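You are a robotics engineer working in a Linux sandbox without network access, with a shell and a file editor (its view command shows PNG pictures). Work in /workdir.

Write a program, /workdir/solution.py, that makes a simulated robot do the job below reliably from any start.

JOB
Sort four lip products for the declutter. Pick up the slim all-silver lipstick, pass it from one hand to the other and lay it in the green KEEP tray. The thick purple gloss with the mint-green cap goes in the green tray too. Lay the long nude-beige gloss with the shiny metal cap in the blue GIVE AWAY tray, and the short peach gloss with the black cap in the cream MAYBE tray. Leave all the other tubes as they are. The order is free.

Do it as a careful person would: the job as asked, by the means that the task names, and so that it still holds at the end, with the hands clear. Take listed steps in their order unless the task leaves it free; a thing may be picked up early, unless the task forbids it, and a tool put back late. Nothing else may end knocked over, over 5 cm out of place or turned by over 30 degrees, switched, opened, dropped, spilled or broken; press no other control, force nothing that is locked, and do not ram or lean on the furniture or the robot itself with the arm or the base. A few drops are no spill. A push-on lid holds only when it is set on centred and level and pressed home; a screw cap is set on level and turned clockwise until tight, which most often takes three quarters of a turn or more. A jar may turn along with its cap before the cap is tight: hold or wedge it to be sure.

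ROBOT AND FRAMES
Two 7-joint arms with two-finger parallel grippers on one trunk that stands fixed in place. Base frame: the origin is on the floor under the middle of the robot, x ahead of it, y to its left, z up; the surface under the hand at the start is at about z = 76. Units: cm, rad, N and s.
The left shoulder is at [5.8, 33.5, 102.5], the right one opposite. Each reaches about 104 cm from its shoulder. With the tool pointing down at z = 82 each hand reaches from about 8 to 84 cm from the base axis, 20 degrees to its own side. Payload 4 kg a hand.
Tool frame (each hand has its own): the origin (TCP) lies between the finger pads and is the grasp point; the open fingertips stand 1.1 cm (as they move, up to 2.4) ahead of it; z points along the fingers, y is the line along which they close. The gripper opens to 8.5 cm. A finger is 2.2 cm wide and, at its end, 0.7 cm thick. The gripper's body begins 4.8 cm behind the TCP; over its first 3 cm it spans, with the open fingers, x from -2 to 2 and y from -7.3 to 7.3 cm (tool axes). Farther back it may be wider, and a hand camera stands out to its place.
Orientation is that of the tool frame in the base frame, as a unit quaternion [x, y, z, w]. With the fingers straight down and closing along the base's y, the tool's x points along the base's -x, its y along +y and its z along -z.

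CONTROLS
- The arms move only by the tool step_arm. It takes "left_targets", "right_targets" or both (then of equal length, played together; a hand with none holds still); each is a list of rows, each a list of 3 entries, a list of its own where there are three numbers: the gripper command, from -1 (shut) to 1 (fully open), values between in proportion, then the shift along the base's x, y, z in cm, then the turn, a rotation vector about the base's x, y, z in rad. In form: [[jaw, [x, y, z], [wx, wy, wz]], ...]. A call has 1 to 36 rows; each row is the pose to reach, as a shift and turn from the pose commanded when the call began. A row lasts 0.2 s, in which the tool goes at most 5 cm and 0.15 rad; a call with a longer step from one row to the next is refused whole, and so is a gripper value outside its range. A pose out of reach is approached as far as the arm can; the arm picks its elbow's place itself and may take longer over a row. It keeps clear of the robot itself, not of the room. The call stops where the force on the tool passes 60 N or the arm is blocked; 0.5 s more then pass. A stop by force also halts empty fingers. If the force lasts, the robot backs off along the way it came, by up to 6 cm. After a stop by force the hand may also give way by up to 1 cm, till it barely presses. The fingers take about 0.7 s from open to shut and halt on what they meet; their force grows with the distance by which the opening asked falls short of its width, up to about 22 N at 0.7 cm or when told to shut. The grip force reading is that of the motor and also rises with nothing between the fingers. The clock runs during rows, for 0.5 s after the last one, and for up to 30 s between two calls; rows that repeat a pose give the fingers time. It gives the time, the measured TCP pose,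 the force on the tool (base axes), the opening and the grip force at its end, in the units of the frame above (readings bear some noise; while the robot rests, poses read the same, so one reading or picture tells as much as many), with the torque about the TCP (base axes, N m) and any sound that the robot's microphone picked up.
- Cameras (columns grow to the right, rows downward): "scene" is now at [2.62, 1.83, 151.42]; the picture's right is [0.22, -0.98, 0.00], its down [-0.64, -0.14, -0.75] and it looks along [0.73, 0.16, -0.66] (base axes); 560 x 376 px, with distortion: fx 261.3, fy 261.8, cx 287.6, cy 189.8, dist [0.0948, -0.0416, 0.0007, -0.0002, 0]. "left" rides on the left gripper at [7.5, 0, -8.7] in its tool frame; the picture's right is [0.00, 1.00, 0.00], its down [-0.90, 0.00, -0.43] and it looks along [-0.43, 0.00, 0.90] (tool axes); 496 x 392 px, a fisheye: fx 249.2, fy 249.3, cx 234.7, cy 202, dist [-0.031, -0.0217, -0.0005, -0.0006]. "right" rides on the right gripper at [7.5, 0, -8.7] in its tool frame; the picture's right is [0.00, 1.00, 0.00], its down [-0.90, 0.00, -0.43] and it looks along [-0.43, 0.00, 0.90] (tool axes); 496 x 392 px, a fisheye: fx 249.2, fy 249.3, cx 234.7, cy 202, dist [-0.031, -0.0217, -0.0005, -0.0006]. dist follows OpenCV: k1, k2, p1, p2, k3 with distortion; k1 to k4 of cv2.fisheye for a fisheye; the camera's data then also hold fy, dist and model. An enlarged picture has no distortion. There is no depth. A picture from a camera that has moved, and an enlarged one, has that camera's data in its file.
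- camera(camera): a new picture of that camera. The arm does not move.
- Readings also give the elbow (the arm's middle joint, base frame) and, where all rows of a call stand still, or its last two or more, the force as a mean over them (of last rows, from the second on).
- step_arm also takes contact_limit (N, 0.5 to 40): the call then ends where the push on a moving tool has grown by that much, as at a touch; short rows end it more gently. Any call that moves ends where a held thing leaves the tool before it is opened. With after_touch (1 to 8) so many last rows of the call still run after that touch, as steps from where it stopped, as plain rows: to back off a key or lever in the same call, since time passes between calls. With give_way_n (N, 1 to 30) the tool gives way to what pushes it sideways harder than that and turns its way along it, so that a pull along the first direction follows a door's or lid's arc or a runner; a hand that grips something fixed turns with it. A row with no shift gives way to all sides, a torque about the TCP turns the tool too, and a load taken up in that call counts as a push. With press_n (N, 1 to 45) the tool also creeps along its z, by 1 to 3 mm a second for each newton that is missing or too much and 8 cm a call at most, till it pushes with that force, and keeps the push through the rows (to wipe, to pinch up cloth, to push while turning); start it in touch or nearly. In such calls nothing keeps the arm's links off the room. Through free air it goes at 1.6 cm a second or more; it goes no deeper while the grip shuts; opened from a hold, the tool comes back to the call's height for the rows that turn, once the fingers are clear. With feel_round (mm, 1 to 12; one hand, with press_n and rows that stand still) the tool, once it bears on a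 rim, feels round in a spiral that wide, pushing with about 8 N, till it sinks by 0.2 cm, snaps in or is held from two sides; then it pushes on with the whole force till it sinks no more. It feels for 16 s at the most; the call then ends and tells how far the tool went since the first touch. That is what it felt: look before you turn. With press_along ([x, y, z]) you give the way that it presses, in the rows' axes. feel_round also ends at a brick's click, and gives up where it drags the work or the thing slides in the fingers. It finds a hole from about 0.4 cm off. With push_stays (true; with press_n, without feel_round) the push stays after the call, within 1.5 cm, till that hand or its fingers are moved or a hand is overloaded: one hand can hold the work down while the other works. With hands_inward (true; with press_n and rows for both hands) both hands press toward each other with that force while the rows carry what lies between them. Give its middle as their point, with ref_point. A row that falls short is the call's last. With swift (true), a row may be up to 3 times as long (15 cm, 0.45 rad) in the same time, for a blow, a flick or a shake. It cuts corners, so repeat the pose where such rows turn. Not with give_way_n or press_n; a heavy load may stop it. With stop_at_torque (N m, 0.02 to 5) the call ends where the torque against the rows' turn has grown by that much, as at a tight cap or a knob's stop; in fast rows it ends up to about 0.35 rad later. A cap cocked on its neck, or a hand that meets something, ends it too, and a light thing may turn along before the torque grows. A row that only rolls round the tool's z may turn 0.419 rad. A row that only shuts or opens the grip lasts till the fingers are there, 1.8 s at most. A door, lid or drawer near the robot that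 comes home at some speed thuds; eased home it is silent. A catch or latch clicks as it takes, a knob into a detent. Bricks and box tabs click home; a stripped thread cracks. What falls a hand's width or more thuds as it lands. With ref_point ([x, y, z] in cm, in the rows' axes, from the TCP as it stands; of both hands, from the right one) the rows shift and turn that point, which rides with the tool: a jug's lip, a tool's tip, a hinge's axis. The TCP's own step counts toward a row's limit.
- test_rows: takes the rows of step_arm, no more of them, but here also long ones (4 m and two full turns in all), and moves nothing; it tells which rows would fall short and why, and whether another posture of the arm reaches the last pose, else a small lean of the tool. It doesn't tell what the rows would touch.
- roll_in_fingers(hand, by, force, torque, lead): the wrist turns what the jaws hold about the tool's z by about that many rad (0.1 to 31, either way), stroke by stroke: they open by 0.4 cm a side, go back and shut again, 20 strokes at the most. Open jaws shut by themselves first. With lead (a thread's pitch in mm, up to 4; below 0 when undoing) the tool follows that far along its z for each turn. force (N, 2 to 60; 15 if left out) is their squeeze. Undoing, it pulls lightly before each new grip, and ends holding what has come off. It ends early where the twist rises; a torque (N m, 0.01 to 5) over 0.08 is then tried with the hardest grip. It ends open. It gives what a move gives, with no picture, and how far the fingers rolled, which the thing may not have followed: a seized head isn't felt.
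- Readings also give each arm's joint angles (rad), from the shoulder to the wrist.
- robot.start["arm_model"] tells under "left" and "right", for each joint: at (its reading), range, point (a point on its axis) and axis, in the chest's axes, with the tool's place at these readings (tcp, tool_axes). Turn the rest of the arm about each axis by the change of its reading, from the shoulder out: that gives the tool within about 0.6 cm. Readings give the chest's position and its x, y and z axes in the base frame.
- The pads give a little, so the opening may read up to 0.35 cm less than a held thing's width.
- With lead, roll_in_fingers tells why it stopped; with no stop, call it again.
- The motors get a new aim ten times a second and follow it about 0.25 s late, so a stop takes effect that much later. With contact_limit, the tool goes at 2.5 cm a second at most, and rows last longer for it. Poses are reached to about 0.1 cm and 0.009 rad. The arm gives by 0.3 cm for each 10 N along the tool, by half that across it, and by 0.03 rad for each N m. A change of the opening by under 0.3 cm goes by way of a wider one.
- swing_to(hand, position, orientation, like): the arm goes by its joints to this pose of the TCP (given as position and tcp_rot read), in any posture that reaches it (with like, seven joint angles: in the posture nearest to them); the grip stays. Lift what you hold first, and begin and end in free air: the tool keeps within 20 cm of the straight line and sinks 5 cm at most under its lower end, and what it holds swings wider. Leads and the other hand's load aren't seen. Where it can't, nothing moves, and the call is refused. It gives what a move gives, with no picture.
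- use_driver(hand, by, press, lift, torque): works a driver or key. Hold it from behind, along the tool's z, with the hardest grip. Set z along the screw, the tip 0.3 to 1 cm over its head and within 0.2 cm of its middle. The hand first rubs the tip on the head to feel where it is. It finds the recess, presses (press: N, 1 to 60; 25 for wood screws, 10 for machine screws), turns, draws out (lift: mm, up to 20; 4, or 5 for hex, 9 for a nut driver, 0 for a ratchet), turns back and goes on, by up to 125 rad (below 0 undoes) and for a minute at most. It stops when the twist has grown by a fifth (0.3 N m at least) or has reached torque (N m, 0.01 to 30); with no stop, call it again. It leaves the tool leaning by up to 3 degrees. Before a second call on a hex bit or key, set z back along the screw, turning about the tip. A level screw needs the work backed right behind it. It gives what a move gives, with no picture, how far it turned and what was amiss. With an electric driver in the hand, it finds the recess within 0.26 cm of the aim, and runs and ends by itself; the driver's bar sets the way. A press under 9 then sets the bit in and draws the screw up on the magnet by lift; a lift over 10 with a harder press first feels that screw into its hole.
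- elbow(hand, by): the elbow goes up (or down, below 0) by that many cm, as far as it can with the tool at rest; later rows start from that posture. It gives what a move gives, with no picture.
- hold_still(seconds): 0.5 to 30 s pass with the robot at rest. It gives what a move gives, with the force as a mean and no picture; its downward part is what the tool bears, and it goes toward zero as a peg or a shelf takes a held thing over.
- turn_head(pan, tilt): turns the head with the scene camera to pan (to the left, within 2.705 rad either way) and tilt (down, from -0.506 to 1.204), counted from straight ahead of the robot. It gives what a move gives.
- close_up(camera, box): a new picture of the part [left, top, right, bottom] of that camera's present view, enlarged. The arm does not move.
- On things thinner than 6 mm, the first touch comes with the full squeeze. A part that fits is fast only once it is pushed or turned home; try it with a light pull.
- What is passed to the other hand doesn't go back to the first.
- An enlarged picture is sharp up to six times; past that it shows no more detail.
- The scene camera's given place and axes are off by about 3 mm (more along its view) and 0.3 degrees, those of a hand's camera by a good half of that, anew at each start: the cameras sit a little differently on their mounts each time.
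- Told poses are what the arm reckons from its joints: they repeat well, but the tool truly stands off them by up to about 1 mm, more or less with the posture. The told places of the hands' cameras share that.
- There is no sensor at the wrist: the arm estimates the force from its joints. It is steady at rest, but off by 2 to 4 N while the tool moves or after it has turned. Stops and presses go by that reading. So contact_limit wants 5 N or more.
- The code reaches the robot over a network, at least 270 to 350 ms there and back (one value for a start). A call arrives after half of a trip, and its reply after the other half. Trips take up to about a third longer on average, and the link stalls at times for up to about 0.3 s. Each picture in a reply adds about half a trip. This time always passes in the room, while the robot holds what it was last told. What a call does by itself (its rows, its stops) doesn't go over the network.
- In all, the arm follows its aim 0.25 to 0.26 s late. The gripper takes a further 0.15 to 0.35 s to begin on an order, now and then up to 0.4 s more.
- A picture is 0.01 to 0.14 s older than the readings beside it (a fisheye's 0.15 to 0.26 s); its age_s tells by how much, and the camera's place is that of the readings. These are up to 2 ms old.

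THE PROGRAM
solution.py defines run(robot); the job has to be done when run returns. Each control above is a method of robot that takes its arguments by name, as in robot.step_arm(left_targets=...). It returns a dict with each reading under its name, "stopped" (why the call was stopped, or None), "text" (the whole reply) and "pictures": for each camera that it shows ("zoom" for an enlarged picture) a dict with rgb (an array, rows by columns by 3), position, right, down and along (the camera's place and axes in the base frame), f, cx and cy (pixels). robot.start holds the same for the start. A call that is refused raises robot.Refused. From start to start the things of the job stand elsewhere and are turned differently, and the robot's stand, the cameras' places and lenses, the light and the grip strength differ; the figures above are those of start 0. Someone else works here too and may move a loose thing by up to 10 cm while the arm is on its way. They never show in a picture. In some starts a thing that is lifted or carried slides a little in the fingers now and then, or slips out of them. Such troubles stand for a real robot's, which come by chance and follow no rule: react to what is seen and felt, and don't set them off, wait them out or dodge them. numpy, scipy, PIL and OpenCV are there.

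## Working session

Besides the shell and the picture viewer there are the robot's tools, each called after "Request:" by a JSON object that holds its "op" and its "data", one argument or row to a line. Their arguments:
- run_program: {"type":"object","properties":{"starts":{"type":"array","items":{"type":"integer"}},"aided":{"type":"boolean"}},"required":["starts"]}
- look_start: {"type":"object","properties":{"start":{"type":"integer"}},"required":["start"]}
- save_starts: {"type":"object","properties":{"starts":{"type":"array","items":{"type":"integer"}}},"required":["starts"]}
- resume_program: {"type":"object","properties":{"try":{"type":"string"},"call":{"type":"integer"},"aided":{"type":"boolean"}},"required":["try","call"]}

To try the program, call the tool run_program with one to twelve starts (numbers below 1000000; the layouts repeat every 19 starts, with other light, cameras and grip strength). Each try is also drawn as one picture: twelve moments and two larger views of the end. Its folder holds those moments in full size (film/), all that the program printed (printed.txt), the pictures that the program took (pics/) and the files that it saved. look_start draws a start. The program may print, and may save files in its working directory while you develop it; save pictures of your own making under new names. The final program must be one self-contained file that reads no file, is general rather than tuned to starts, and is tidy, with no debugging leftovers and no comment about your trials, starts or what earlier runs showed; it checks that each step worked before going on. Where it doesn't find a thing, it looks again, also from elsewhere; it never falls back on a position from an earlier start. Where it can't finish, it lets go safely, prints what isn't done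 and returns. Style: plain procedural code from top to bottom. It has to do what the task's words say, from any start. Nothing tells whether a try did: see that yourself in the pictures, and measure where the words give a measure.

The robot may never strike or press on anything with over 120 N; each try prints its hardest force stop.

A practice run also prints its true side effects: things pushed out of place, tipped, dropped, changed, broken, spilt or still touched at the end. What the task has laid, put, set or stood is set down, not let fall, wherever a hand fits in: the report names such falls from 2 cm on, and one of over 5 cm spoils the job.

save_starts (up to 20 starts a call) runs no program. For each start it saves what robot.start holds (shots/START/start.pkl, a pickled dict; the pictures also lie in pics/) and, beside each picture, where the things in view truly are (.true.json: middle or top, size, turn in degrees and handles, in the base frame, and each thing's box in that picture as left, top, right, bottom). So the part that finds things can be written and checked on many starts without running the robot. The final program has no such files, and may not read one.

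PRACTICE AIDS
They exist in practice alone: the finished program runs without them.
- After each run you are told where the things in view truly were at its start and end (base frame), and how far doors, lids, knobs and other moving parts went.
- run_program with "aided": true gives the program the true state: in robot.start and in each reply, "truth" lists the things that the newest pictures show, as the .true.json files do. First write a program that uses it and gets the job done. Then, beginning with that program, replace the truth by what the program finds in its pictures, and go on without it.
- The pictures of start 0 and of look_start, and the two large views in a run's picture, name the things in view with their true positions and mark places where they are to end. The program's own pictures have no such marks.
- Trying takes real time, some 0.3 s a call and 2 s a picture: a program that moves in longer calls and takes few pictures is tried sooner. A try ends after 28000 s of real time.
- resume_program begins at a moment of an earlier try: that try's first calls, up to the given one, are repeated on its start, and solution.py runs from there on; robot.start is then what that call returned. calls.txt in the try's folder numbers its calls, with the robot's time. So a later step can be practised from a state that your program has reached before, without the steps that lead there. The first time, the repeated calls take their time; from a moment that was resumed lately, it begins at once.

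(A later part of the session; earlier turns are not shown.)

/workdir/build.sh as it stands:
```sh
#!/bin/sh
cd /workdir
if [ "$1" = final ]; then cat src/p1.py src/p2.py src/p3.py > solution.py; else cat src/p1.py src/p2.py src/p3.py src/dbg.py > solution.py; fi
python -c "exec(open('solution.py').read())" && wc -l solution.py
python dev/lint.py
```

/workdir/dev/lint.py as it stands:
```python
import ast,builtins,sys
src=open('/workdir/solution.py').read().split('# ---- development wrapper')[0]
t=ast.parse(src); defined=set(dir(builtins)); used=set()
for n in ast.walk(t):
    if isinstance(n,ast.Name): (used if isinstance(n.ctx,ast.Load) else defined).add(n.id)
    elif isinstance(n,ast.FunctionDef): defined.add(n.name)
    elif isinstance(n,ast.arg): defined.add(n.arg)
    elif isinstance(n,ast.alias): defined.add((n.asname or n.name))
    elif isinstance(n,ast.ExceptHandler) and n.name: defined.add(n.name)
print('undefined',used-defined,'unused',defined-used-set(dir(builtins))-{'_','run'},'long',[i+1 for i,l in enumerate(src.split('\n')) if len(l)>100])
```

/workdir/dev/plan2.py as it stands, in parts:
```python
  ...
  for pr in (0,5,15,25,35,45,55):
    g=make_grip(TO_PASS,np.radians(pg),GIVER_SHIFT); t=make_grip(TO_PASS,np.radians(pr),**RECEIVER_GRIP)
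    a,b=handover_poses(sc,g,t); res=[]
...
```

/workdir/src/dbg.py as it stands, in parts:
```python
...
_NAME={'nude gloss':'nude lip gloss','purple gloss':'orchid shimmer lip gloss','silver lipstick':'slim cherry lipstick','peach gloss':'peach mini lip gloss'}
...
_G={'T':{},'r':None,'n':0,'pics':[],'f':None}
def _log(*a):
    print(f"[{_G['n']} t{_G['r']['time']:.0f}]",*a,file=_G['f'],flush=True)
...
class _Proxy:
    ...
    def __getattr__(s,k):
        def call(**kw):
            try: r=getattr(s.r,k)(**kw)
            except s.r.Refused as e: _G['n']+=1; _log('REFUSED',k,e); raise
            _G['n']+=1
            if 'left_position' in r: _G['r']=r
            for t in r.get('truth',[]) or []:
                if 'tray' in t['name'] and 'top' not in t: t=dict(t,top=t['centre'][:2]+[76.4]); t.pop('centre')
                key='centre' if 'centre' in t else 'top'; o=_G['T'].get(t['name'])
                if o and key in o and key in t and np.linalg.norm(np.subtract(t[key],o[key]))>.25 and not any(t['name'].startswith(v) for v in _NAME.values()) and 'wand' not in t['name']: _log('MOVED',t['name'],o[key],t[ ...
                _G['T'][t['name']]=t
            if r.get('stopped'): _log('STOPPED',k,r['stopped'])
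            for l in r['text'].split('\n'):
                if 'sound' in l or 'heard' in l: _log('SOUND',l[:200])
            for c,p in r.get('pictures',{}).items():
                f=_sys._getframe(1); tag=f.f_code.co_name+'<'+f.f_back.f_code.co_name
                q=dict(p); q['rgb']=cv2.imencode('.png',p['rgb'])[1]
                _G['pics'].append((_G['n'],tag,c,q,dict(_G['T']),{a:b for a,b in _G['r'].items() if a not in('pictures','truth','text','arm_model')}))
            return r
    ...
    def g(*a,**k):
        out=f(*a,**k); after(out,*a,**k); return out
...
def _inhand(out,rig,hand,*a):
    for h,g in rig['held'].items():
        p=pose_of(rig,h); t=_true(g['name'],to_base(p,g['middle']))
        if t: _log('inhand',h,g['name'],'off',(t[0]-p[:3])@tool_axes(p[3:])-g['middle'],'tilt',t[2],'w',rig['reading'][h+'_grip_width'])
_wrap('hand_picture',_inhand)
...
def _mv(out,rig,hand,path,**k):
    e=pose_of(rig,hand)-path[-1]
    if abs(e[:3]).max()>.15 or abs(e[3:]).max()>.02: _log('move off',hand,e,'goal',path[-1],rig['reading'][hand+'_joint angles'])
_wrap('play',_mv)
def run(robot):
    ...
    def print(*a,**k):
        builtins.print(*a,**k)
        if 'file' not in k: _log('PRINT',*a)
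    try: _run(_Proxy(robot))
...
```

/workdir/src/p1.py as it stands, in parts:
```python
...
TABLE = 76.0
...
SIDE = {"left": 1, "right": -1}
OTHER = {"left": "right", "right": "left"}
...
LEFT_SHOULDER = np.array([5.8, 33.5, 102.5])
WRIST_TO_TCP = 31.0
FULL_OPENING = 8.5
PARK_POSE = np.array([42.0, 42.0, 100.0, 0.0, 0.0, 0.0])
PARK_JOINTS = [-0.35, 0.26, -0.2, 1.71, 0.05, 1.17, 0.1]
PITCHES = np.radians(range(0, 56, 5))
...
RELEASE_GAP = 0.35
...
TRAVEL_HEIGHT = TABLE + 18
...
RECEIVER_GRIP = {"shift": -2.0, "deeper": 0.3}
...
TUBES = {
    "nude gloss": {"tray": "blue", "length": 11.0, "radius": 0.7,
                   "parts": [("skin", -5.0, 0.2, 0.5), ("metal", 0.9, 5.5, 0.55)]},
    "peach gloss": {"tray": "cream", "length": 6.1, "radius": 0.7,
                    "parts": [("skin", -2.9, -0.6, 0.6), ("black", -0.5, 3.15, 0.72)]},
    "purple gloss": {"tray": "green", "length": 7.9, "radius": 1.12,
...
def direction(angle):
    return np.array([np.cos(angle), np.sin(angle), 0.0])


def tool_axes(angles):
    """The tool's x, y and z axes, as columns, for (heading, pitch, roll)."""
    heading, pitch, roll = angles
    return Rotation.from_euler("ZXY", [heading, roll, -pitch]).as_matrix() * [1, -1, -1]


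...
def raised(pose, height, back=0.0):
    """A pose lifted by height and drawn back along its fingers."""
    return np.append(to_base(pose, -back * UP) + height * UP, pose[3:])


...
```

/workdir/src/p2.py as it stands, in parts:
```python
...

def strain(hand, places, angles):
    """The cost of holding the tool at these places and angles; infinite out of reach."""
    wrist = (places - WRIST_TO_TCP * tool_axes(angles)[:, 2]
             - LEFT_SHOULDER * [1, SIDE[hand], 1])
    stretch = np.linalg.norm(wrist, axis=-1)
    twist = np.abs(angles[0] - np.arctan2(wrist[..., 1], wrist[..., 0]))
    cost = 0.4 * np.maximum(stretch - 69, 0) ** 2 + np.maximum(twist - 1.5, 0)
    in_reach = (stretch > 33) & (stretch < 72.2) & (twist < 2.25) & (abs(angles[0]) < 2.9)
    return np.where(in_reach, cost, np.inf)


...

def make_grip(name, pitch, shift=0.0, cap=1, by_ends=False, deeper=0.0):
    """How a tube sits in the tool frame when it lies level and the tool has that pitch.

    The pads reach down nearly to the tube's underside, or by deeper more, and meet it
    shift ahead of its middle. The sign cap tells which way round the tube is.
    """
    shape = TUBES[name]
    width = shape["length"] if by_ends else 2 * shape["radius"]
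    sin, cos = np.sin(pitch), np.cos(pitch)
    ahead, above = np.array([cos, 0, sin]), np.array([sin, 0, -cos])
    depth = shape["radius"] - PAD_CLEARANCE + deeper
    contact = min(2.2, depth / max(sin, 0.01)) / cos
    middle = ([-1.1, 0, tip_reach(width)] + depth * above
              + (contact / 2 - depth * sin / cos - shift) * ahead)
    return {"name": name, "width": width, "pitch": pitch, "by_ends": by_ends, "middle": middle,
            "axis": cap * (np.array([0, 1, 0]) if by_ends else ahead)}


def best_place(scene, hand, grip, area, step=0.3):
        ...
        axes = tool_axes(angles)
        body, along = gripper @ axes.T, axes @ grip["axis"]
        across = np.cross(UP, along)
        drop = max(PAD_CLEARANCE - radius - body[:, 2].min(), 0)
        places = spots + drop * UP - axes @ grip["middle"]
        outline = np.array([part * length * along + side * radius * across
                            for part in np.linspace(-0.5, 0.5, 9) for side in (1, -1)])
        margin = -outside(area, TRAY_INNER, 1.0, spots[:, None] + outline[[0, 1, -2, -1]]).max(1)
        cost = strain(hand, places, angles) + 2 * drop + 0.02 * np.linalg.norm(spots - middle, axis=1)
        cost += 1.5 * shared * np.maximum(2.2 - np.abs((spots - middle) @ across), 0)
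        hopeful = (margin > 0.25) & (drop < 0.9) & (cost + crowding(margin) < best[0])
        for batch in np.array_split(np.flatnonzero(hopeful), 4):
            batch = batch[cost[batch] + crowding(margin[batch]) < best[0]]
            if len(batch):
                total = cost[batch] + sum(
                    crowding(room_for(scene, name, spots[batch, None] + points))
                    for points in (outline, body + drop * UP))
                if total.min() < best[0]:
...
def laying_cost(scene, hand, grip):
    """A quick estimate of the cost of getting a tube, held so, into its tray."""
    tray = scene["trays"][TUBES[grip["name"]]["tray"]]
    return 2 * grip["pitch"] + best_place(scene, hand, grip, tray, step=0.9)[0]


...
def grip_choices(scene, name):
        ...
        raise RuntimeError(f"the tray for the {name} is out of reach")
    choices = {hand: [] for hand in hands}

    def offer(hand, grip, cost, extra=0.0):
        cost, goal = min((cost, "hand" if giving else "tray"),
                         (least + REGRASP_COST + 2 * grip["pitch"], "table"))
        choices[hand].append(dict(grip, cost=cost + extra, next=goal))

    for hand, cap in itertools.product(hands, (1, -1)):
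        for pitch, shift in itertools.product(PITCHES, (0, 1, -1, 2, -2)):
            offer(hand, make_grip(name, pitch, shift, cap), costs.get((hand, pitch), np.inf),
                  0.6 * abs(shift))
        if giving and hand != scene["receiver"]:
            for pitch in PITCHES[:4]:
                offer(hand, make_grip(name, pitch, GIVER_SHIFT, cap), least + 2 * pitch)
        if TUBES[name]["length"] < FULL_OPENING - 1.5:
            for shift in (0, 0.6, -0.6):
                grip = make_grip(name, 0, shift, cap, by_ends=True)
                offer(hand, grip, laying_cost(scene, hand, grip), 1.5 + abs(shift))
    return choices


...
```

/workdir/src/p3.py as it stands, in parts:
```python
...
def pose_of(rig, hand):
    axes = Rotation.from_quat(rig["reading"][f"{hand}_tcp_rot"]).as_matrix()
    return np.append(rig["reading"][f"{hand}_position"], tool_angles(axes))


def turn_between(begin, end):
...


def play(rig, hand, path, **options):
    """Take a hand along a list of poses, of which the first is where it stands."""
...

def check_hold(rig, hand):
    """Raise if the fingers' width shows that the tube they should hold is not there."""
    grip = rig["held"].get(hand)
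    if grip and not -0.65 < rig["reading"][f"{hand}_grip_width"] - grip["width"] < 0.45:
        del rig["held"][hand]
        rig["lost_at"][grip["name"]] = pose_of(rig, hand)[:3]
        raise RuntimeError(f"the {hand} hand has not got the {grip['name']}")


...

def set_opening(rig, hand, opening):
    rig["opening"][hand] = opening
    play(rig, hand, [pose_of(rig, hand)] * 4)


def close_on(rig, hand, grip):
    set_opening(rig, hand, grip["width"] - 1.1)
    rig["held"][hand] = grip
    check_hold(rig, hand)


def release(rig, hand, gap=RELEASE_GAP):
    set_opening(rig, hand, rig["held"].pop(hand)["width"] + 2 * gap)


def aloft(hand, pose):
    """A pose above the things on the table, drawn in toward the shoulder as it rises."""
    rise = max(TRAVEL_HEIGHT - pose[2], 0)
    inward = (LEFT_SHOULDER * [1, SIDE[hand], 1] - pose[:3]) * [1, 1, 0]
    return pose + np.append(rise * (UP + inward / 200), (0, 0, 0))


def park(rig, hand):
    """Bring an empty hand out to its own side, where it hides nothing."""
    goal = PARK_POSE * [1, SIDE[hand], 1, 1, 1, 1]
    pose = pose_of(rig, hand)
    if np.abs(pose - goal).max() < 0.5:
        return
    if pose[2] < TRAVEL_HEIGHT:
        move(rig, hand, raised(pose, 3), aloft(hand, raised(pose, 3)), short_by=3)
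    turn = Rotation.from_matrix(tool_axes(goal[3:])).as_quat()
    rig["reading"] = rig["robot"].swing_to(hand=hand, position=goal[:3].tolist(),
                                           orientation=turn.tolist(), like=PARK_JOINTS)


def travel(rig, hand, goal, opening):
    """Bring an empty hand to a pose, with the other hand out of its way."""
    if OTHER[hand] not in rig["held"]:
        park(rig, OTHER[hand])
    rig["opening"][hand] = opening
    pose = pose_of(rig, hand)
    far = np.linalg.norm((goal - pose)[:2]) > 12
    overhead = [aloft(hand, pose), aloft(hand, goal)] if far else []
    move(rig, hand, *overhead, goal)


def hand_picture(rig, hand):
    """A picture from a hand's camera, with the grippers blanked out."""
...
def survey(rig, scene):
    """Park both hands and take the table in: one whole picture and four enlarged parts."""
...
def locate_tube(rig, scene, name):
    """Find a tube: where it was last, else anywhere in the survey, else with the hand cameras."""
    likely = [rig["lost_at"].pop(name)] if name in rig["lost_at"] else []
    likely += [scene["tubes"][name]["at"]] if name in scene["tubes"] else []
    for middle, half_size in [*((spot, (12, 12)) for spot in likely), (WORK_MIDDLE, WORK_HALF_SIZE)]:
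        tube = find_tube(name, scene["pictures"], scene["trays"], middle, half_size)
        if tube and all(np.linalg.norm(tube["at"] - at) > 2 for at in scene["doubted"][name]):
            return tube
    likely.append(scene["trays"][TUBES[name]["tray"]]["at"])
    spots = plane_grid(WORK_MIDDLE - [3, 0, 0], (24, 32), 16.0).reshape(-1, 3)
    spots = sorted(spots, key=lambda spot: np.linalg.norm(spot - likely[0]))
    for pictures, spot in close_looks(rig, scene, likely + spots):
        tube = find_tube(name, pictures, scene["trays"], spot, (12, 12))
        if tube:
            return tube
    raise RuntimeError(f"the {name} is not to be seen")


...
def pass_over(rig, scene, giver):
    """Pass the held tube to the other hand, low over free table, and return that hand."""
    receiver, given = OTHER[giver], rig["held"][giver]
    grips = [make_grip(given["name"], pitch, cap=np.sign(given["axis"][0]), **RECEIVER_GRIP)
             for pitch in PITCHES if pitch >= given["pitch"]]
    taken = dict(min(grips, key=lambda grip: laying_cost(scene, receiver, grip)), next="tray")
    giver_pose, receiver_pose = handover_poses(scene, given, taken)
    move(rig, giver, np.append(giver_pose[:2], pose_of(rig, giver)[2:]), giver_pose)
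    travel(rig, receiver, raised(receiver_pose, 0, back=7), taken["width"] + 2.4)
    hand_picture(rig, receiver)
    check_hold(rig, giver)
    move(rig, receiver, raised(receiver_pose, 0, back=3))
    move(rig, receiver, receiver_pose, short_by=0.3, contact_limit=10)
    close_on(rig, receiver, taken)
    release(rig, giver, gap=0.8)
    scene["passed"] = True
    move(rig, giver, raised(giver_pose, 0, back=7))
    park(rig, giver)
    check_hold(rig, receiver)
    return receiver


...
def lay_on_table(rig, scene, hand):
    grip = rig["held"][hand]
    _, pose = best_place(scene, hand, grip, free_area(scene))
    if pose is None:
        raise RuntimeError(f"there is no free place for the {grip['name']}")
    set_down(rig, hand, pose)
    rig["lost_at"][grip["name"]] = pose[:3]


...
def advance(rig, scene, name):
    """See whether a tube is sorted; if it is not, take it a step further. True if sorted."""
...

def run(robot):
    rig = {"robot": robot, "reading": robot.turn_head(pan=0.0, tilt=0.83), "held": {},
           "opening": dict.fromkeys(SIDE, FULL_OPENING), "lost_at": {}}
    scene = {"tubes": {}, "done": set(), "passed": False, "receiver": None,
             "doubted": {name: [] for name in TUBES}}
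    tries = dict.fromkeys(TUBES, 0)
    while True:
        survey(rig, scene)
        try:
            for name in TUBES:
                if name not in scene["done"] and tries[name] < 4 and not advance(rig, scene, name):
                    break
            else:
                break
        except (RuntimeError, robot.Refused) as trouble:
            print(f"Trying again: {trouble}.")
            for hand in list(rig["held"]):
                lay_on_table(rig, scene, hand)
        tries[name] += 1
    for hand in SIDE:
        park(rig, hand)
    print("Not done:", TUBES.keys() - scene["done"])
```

View /workdir/v/a.png

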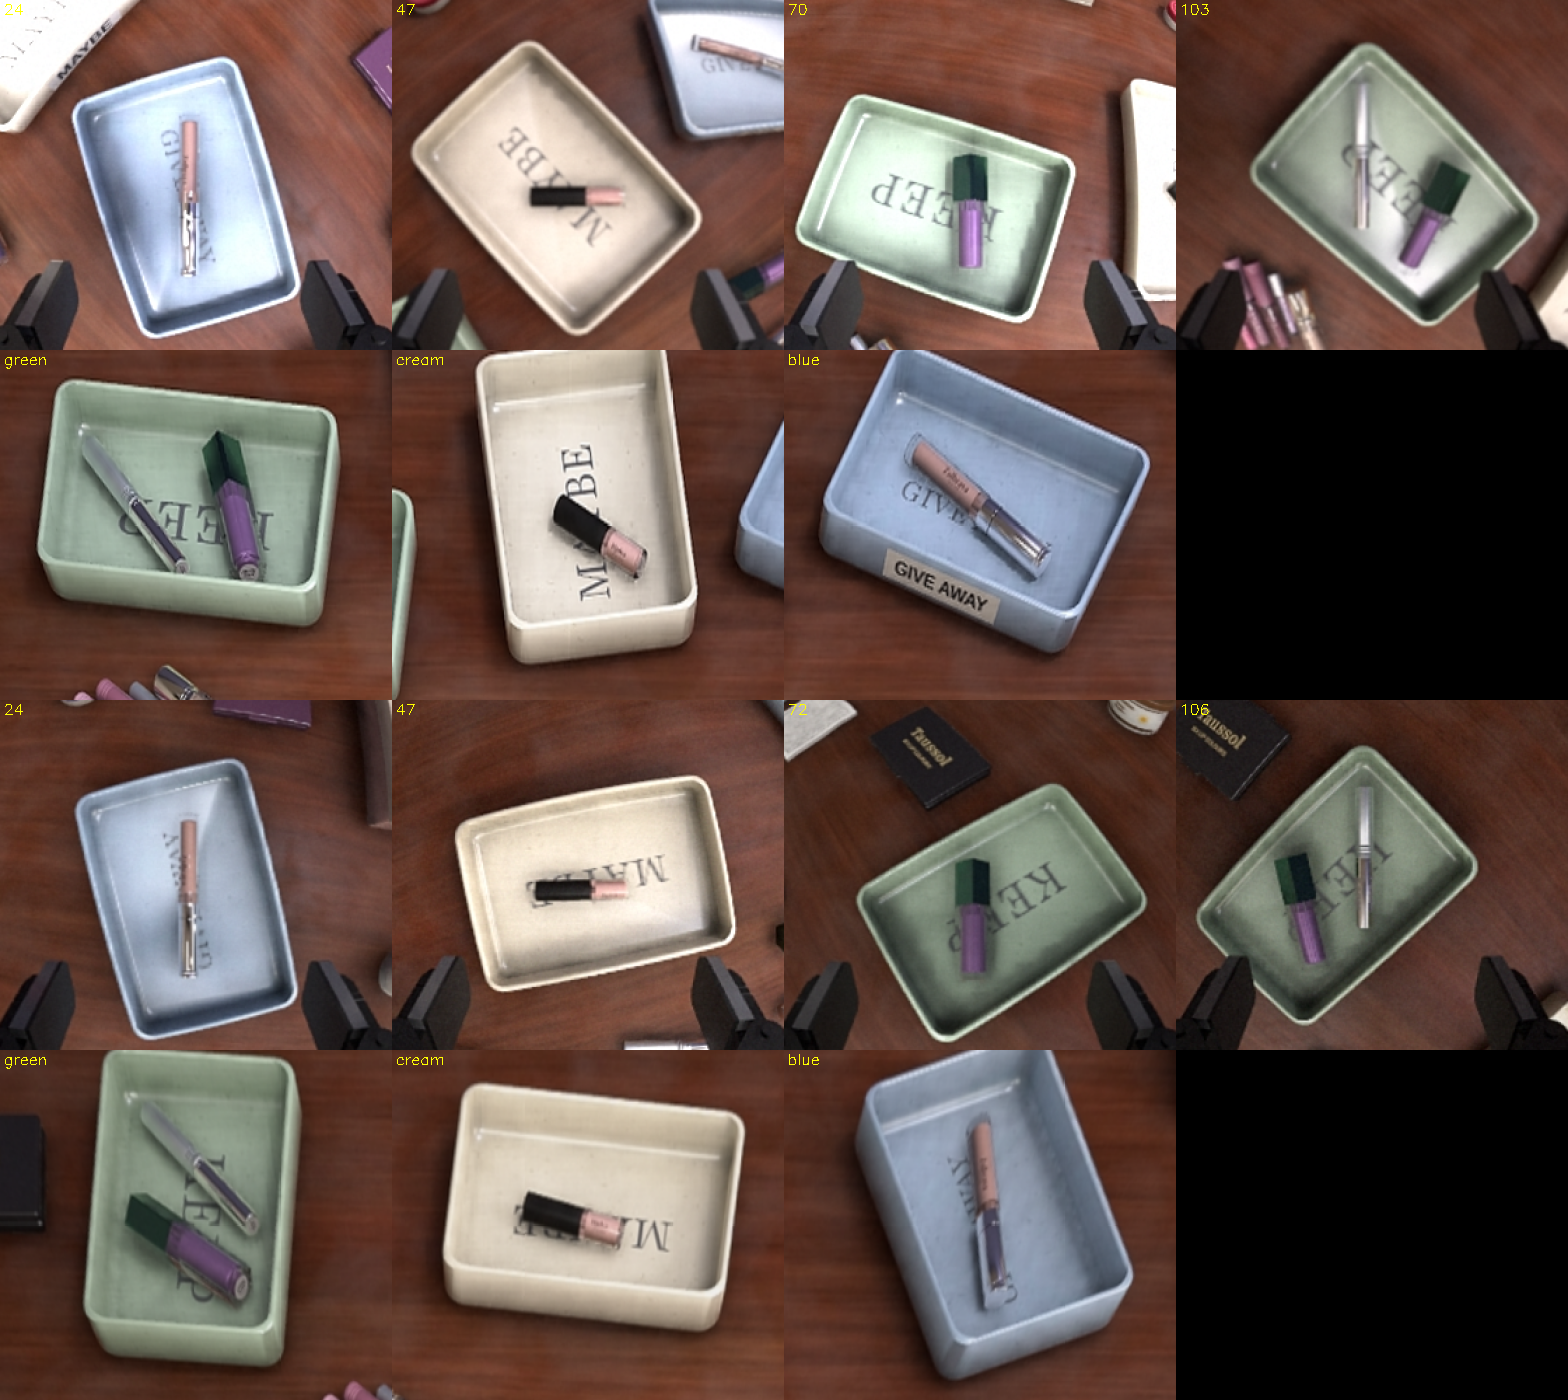

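```bash
cd /workdir; python - <<'EOF'
s=open('src/p2.py').read()
old=s[s.index('def strain'):s.index('    stretch = np.linalg.norm(wrist, axis=-1)')]
new='''def wrist_offset(hand, places, angles):
    """The way from the shoulder to the wrist when the tool is at these places."""
    return places - WRIST_TO_TCP * tool_axes(angles)[:, 2] - LEFT_SHOULDER * [1, SIDE[hand], 1]


def within_reach(hand, pose):
    """The pose, drawn in as far as needed to keep the elbow bent."""
    x, y, z = wrist_offset(hand, pose[:3], pose[3:])
    excess = max(np.hypot(x, y) - np.sqrt(LONGEST_STRETCH ** 2 - z ** 2), 0)
    return np.append(pose[:3] - excess * direction(np.arctan2(y, x)), pose[3:])


def strain(hand, places, angles):
    """The cost of holding the tool at these places and angles; infinite out of reach."""
    wrist = wrist_offset(hand, places, angles)
'''
s=s.replace(old,new).replace('(stretch > 33) & (stretch < 72.2) & (twist < 2.25) & (abs(angles[0]) < 2.9)','(stretch > 33) & (stretch < LONGEST_STRETCH) & (twist < 2.25)')
s=s.replace('''    for hand, cap in itertools.product(hands, (1, -1)):
        for pitch, shift in itertools.product(PITCHES, (0, 1, -1, 2, -2)):
            offer(hand, make_grip(name, pitch, shift, cap), costs''','''    for hand in hands:
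        for pitch, shift in itertools.product(PITCHES, (0, 1, -1, 2, -2)):
            offer(hand, make_grip(name, pitch, shift), costs''')
s=s.replace('GIVER_SHIFT, cap)','GIVER_SHIFT)').replace('shift, cap, by_ends=True','shift, by_ends=True')
s=s.replace('''        choices[hand].append(dict(grip, cost=cost + extra, next=goal))
''','''        choices[hand] += [dict(grip, axis=way * grip["axis"], cost=cost + extra, next=goal)
                          for way in (1, -1)]
''')
s=s.replace('def make_grip(name, pitch, shift=0.0, cap=1, by_ends','def make_grip(name, pitch, shift=0.0, by_ends')
s=s.replace('''    shift ahead of its middle. The sign cap tells which way round the tube is.
''','''    shift ahead of its middle. The axis points toward the cap.
''').replace('"axis": cap * (np.array([0, 1, 0]) if by_ends else ahead)}','"axis": np.array([0, 1, 0]) if by_ends else ahead}')
s=s.replace('''        cost = strain(hand, places, angles) + 2 * drop + 0.02 * np.linalg.norm(spots - middle, axis=1)
''','''        cost = strain(hand, places, angles) + 3 * drop + 0.02 * np.hypot(*(spots - middle).T[:2])
''')
open('src/p2.py','w').write(s)

s=open('src/p1.py').read()
s=s.replace('WRIST_TO_TCP = 31.0\n','WRIST_TO_TCP = 31.0\nLONGEST_STRETCH = 72.0\n')
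open('src/p1.py','w').write(s)

s=open('src/p3.py').read()
old=s[s.index('def check_hold'):s.index('def travel')]
new='''def set_opening(rig, hand, opening):
    rig["opening"][hand] = opening
    play(rig, hand, [pose_of(rig, hand)] * 4)


def release(rig, hand, gap=RELEASE_GAP):
    set_opening(rig, hand, rig["held"].pop(hand)["width"] + 2 * gap)


def check_holds(rig):
    """Raise if the width of a hand's fingers shows that the tube it should hold is not there."""
    for hand, grip in rig["held"].items():
        if not -0.6 < rig["reading"][f"{hand}_grip_width"] - grip["width"] < 0.45:
            release(rig, hand, gap=1.0)
            raise RuntimeError(f"the {hand} hand has not got the {grip['name']}")


def close_on(rig, hand, grip):
    set_opening(rig, hand, grip["width"] - 1.1)
    rig["held"][hand] = grip
    check_holds(rig)


def move(rig, hand, *goals, short_by=0.5, **options):
    """Move smoothly through poses; raise if the hand ends short of the last or a tube is lost."""
    path = [pose_of(rig, hand)]
    for goal in goals:
        change = goal - path[-1]
        count = 2 + int(max(np.linalg.norm(change[:3]) / 2.6, np.abs(change[3:]).sum() / 0.085))
        eased = (1 - np.cos(np.linspace(0, np.pi, count + 1)[1:])) / 2
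        path += [within_reach(hand, pose) for pose in path[-1] + np.outer(eased, change)]
    play(rig, hand, path + path[-1:], **options)
    check_holds(rig)
    reached = pose_of(rig, hand)
    if (np.linalg.norm((reached - path[-1])[:3]) > short_by
            or np.linalg.norm(turn_between(reached, path[-1])) > 0.06):
        raise RuntimeError(f"the {hand} hand stopped short")


def aloft(pose):
    """The pose, lifted above the things on the table."""
    return raised(pose, max(TRAVEL_HEIGHT - pose[2], 0))


def park(rig, hand):
    """Bring an empty hand out to its own side, where it hides nothing."""
    goal = PARK_POSE * [1, SIDE[hand], 1, 1, 1, 1]
    pose = pose_of(rig, hand)
    if np.abs(pose - goal).max() < 0.5:
        return
    if pose[2] < TRAVEL_HEIGHT - 1:
        clear = raised(pose, 0, back=5)
        move(rig, hand, clear, aloft(clear), short_by=3)
    turn = Rotation.from_matrix(tool_axes(goal[3:])).as_quat()
    rig["reading"] = rig["robot"].swing_to(hand=hand, position=goal[:3].tolist(),
                                           orientation=turn.tolist(), like=PARK_JOINTS)


'''
s=s.replace(old,new)
s=s.replace('[aloft(hand, pose), aloft(hand, goal)]','[aloft(pose), aloft(goal)]')
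s=s.replace('''    likely = [rig["lost_at"].pop(name)] if name in rig["lost_at"] else []
    likely += [''','''    likely = [''').replace('''    rig["lost_at"][grip["name"]] = pose[:3]
''','').replace(', "lost_at": {}}','}')
s=s.replace('''    grips = [make_grip(given["name"], pitch, cap=np.sign(given["axis"][0]), **RECEIVER_GRIP)
             for pitch in PITCHES if pitch >= given["pitch"]]
    taken = dict(min(grips, key=lambda grip: laying_cost(scene, receiver, grip)), next="tray")
''','''    grips = [make_grip(given["name"], pitch, **RECEIVER_GRIP)
             for pitch in PITCHES if pitch >= given["pitch"]]
    taken = min(grips, key=lambda grip: laying_cost(scene, receiver, grip))
    taken.update(axis=np.sign(given["axis"][0]) * taken["axis"], next="tray")
''')
s=s.replace('''    hand_picture(rig, receiver)
    check_hold(rig, giver)
''','''    hand_picture(rig, receiver)
''').replace('''    scene["passed"] = True
    move(rig, giver, raised(giver_pose, 0, back=7))
    park(rig, giver)
    check_hold(rig, receiver)
''','''    check_holds(rig)
    scene["passed"] = True
    park(rig, giver)
''')
old=s[s.index('def run(robot)'):]
new='''def let_go(rig, scene):
    """Lay down whatever is still held: on free table, or failing that where the hand is."""
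    for hand in list(rig["held"]):
        try:
            park(rig, OTHER[hand])
            lay_on_table(rig, scene, hand)
        except (RuntimeError, rig["robot"].Refused):
            if hand in rig["held"]:
                pose = pose_of(rig, hand)
                play(rig, hand, np.linspace(pose, raised(pose, TABLE - pose[2]), 20),
                     contact_limit=8)
                release(rig, hand)


def run(robot):
    rig = {"robot": robot, "reading": robot.turn_head(pan=0.0, tilt=0.83), "held": {},
           "opening": dict.fromkeys(SIDE, FULL_OPENING)}
    scene = {"tubes": {}, "done": set(), "passed": False, "receiver": None,
             "doubted": {name: [] for name in TUBES}}
    for name in TUBES:
        for _ in range(5):
            try:
                survey(rig, scene)
                advance(rig, scene, name)
            except (RuntimeError, robot.Refused) as trouble:
                print(f"Trying again: {trouble}.")
                let_go(rig, scene)
            if name in scene["done"]:
                break
    survey(rig, scene)
    print("Not done:", TUBES.keys() - scene["done"])
'''
s=s.replace(old,new)
open('src/p3.py','w').write(s)

s=open('src/dbg.py').read()
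s=s.replace("            if r.get('stopped')","            if 'truth' in r: _G['fresh']={t['name'] for t in r['truth'] or []}\n            if r.get('stopped')")
s=s.replace("        if t: _log('inhand',h,g['name'],'off',(t[0]-p[:3])@tool_axes(p[3:])-g['middle'],'tilt',t[2],'w',rig['reading'][h+'_grip_width'])",
"""        if t and _NAME[g['name']] in _G.get('fresh',()):
            A=tool_axes(p[3:]); off=(t[0]-p[:3])@A-g['middle']; dt=t[2]-np.degrees(np.arccos((A@g['axis'])[2]))
            if abs(off).max()>.35 or abs(dt)>3: _log('INHAND',h,g['name'],off,f'dtilt {dt:.0f}','w',rig['reading'][h+'_grip_width'])""")
s=s.replace("    e=pose_of(rig,hand)-path[-1]\n","    e=pose_of(rig,hand)-path[-1]; _inhand(0,rig,hand)\n")
s=s.replace("tag=f.f_code.co_name+'<'+f.f_back.f_code.co_name","tag='<'.join(x.name for x in _tb.extract_stack()[-2:-7:-1] if x.name not in('g','hand_picture'))")
s=s.replace("        builtins.print(*a,**k)\n        if 'file' not in k: _log('PRINT',*a)","        if 'file' in k: builtins.print(*a,**k)\n        else: _log('PRINT',*a)")
open('src/dbg.py','w').write(s)
EOF
./build.sh
cat > dev/sum.sh <<'EOF'
#!/bin/sh
for d in /workdir/runs/$1_*; do echo "== $(basename $d)"; grep -E "PRINT|STOP|MOVED|None|SOUND|move off|INHAND|END|REFUS|Error" $d/log.txt | grep -vE "${2:-xxxx}" | cut -c1-150; done
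EOF
chmod +x dev/sum.sh
```

```text
1047 solution.py
undefined set() unused set() long [774, 891, 892]
```

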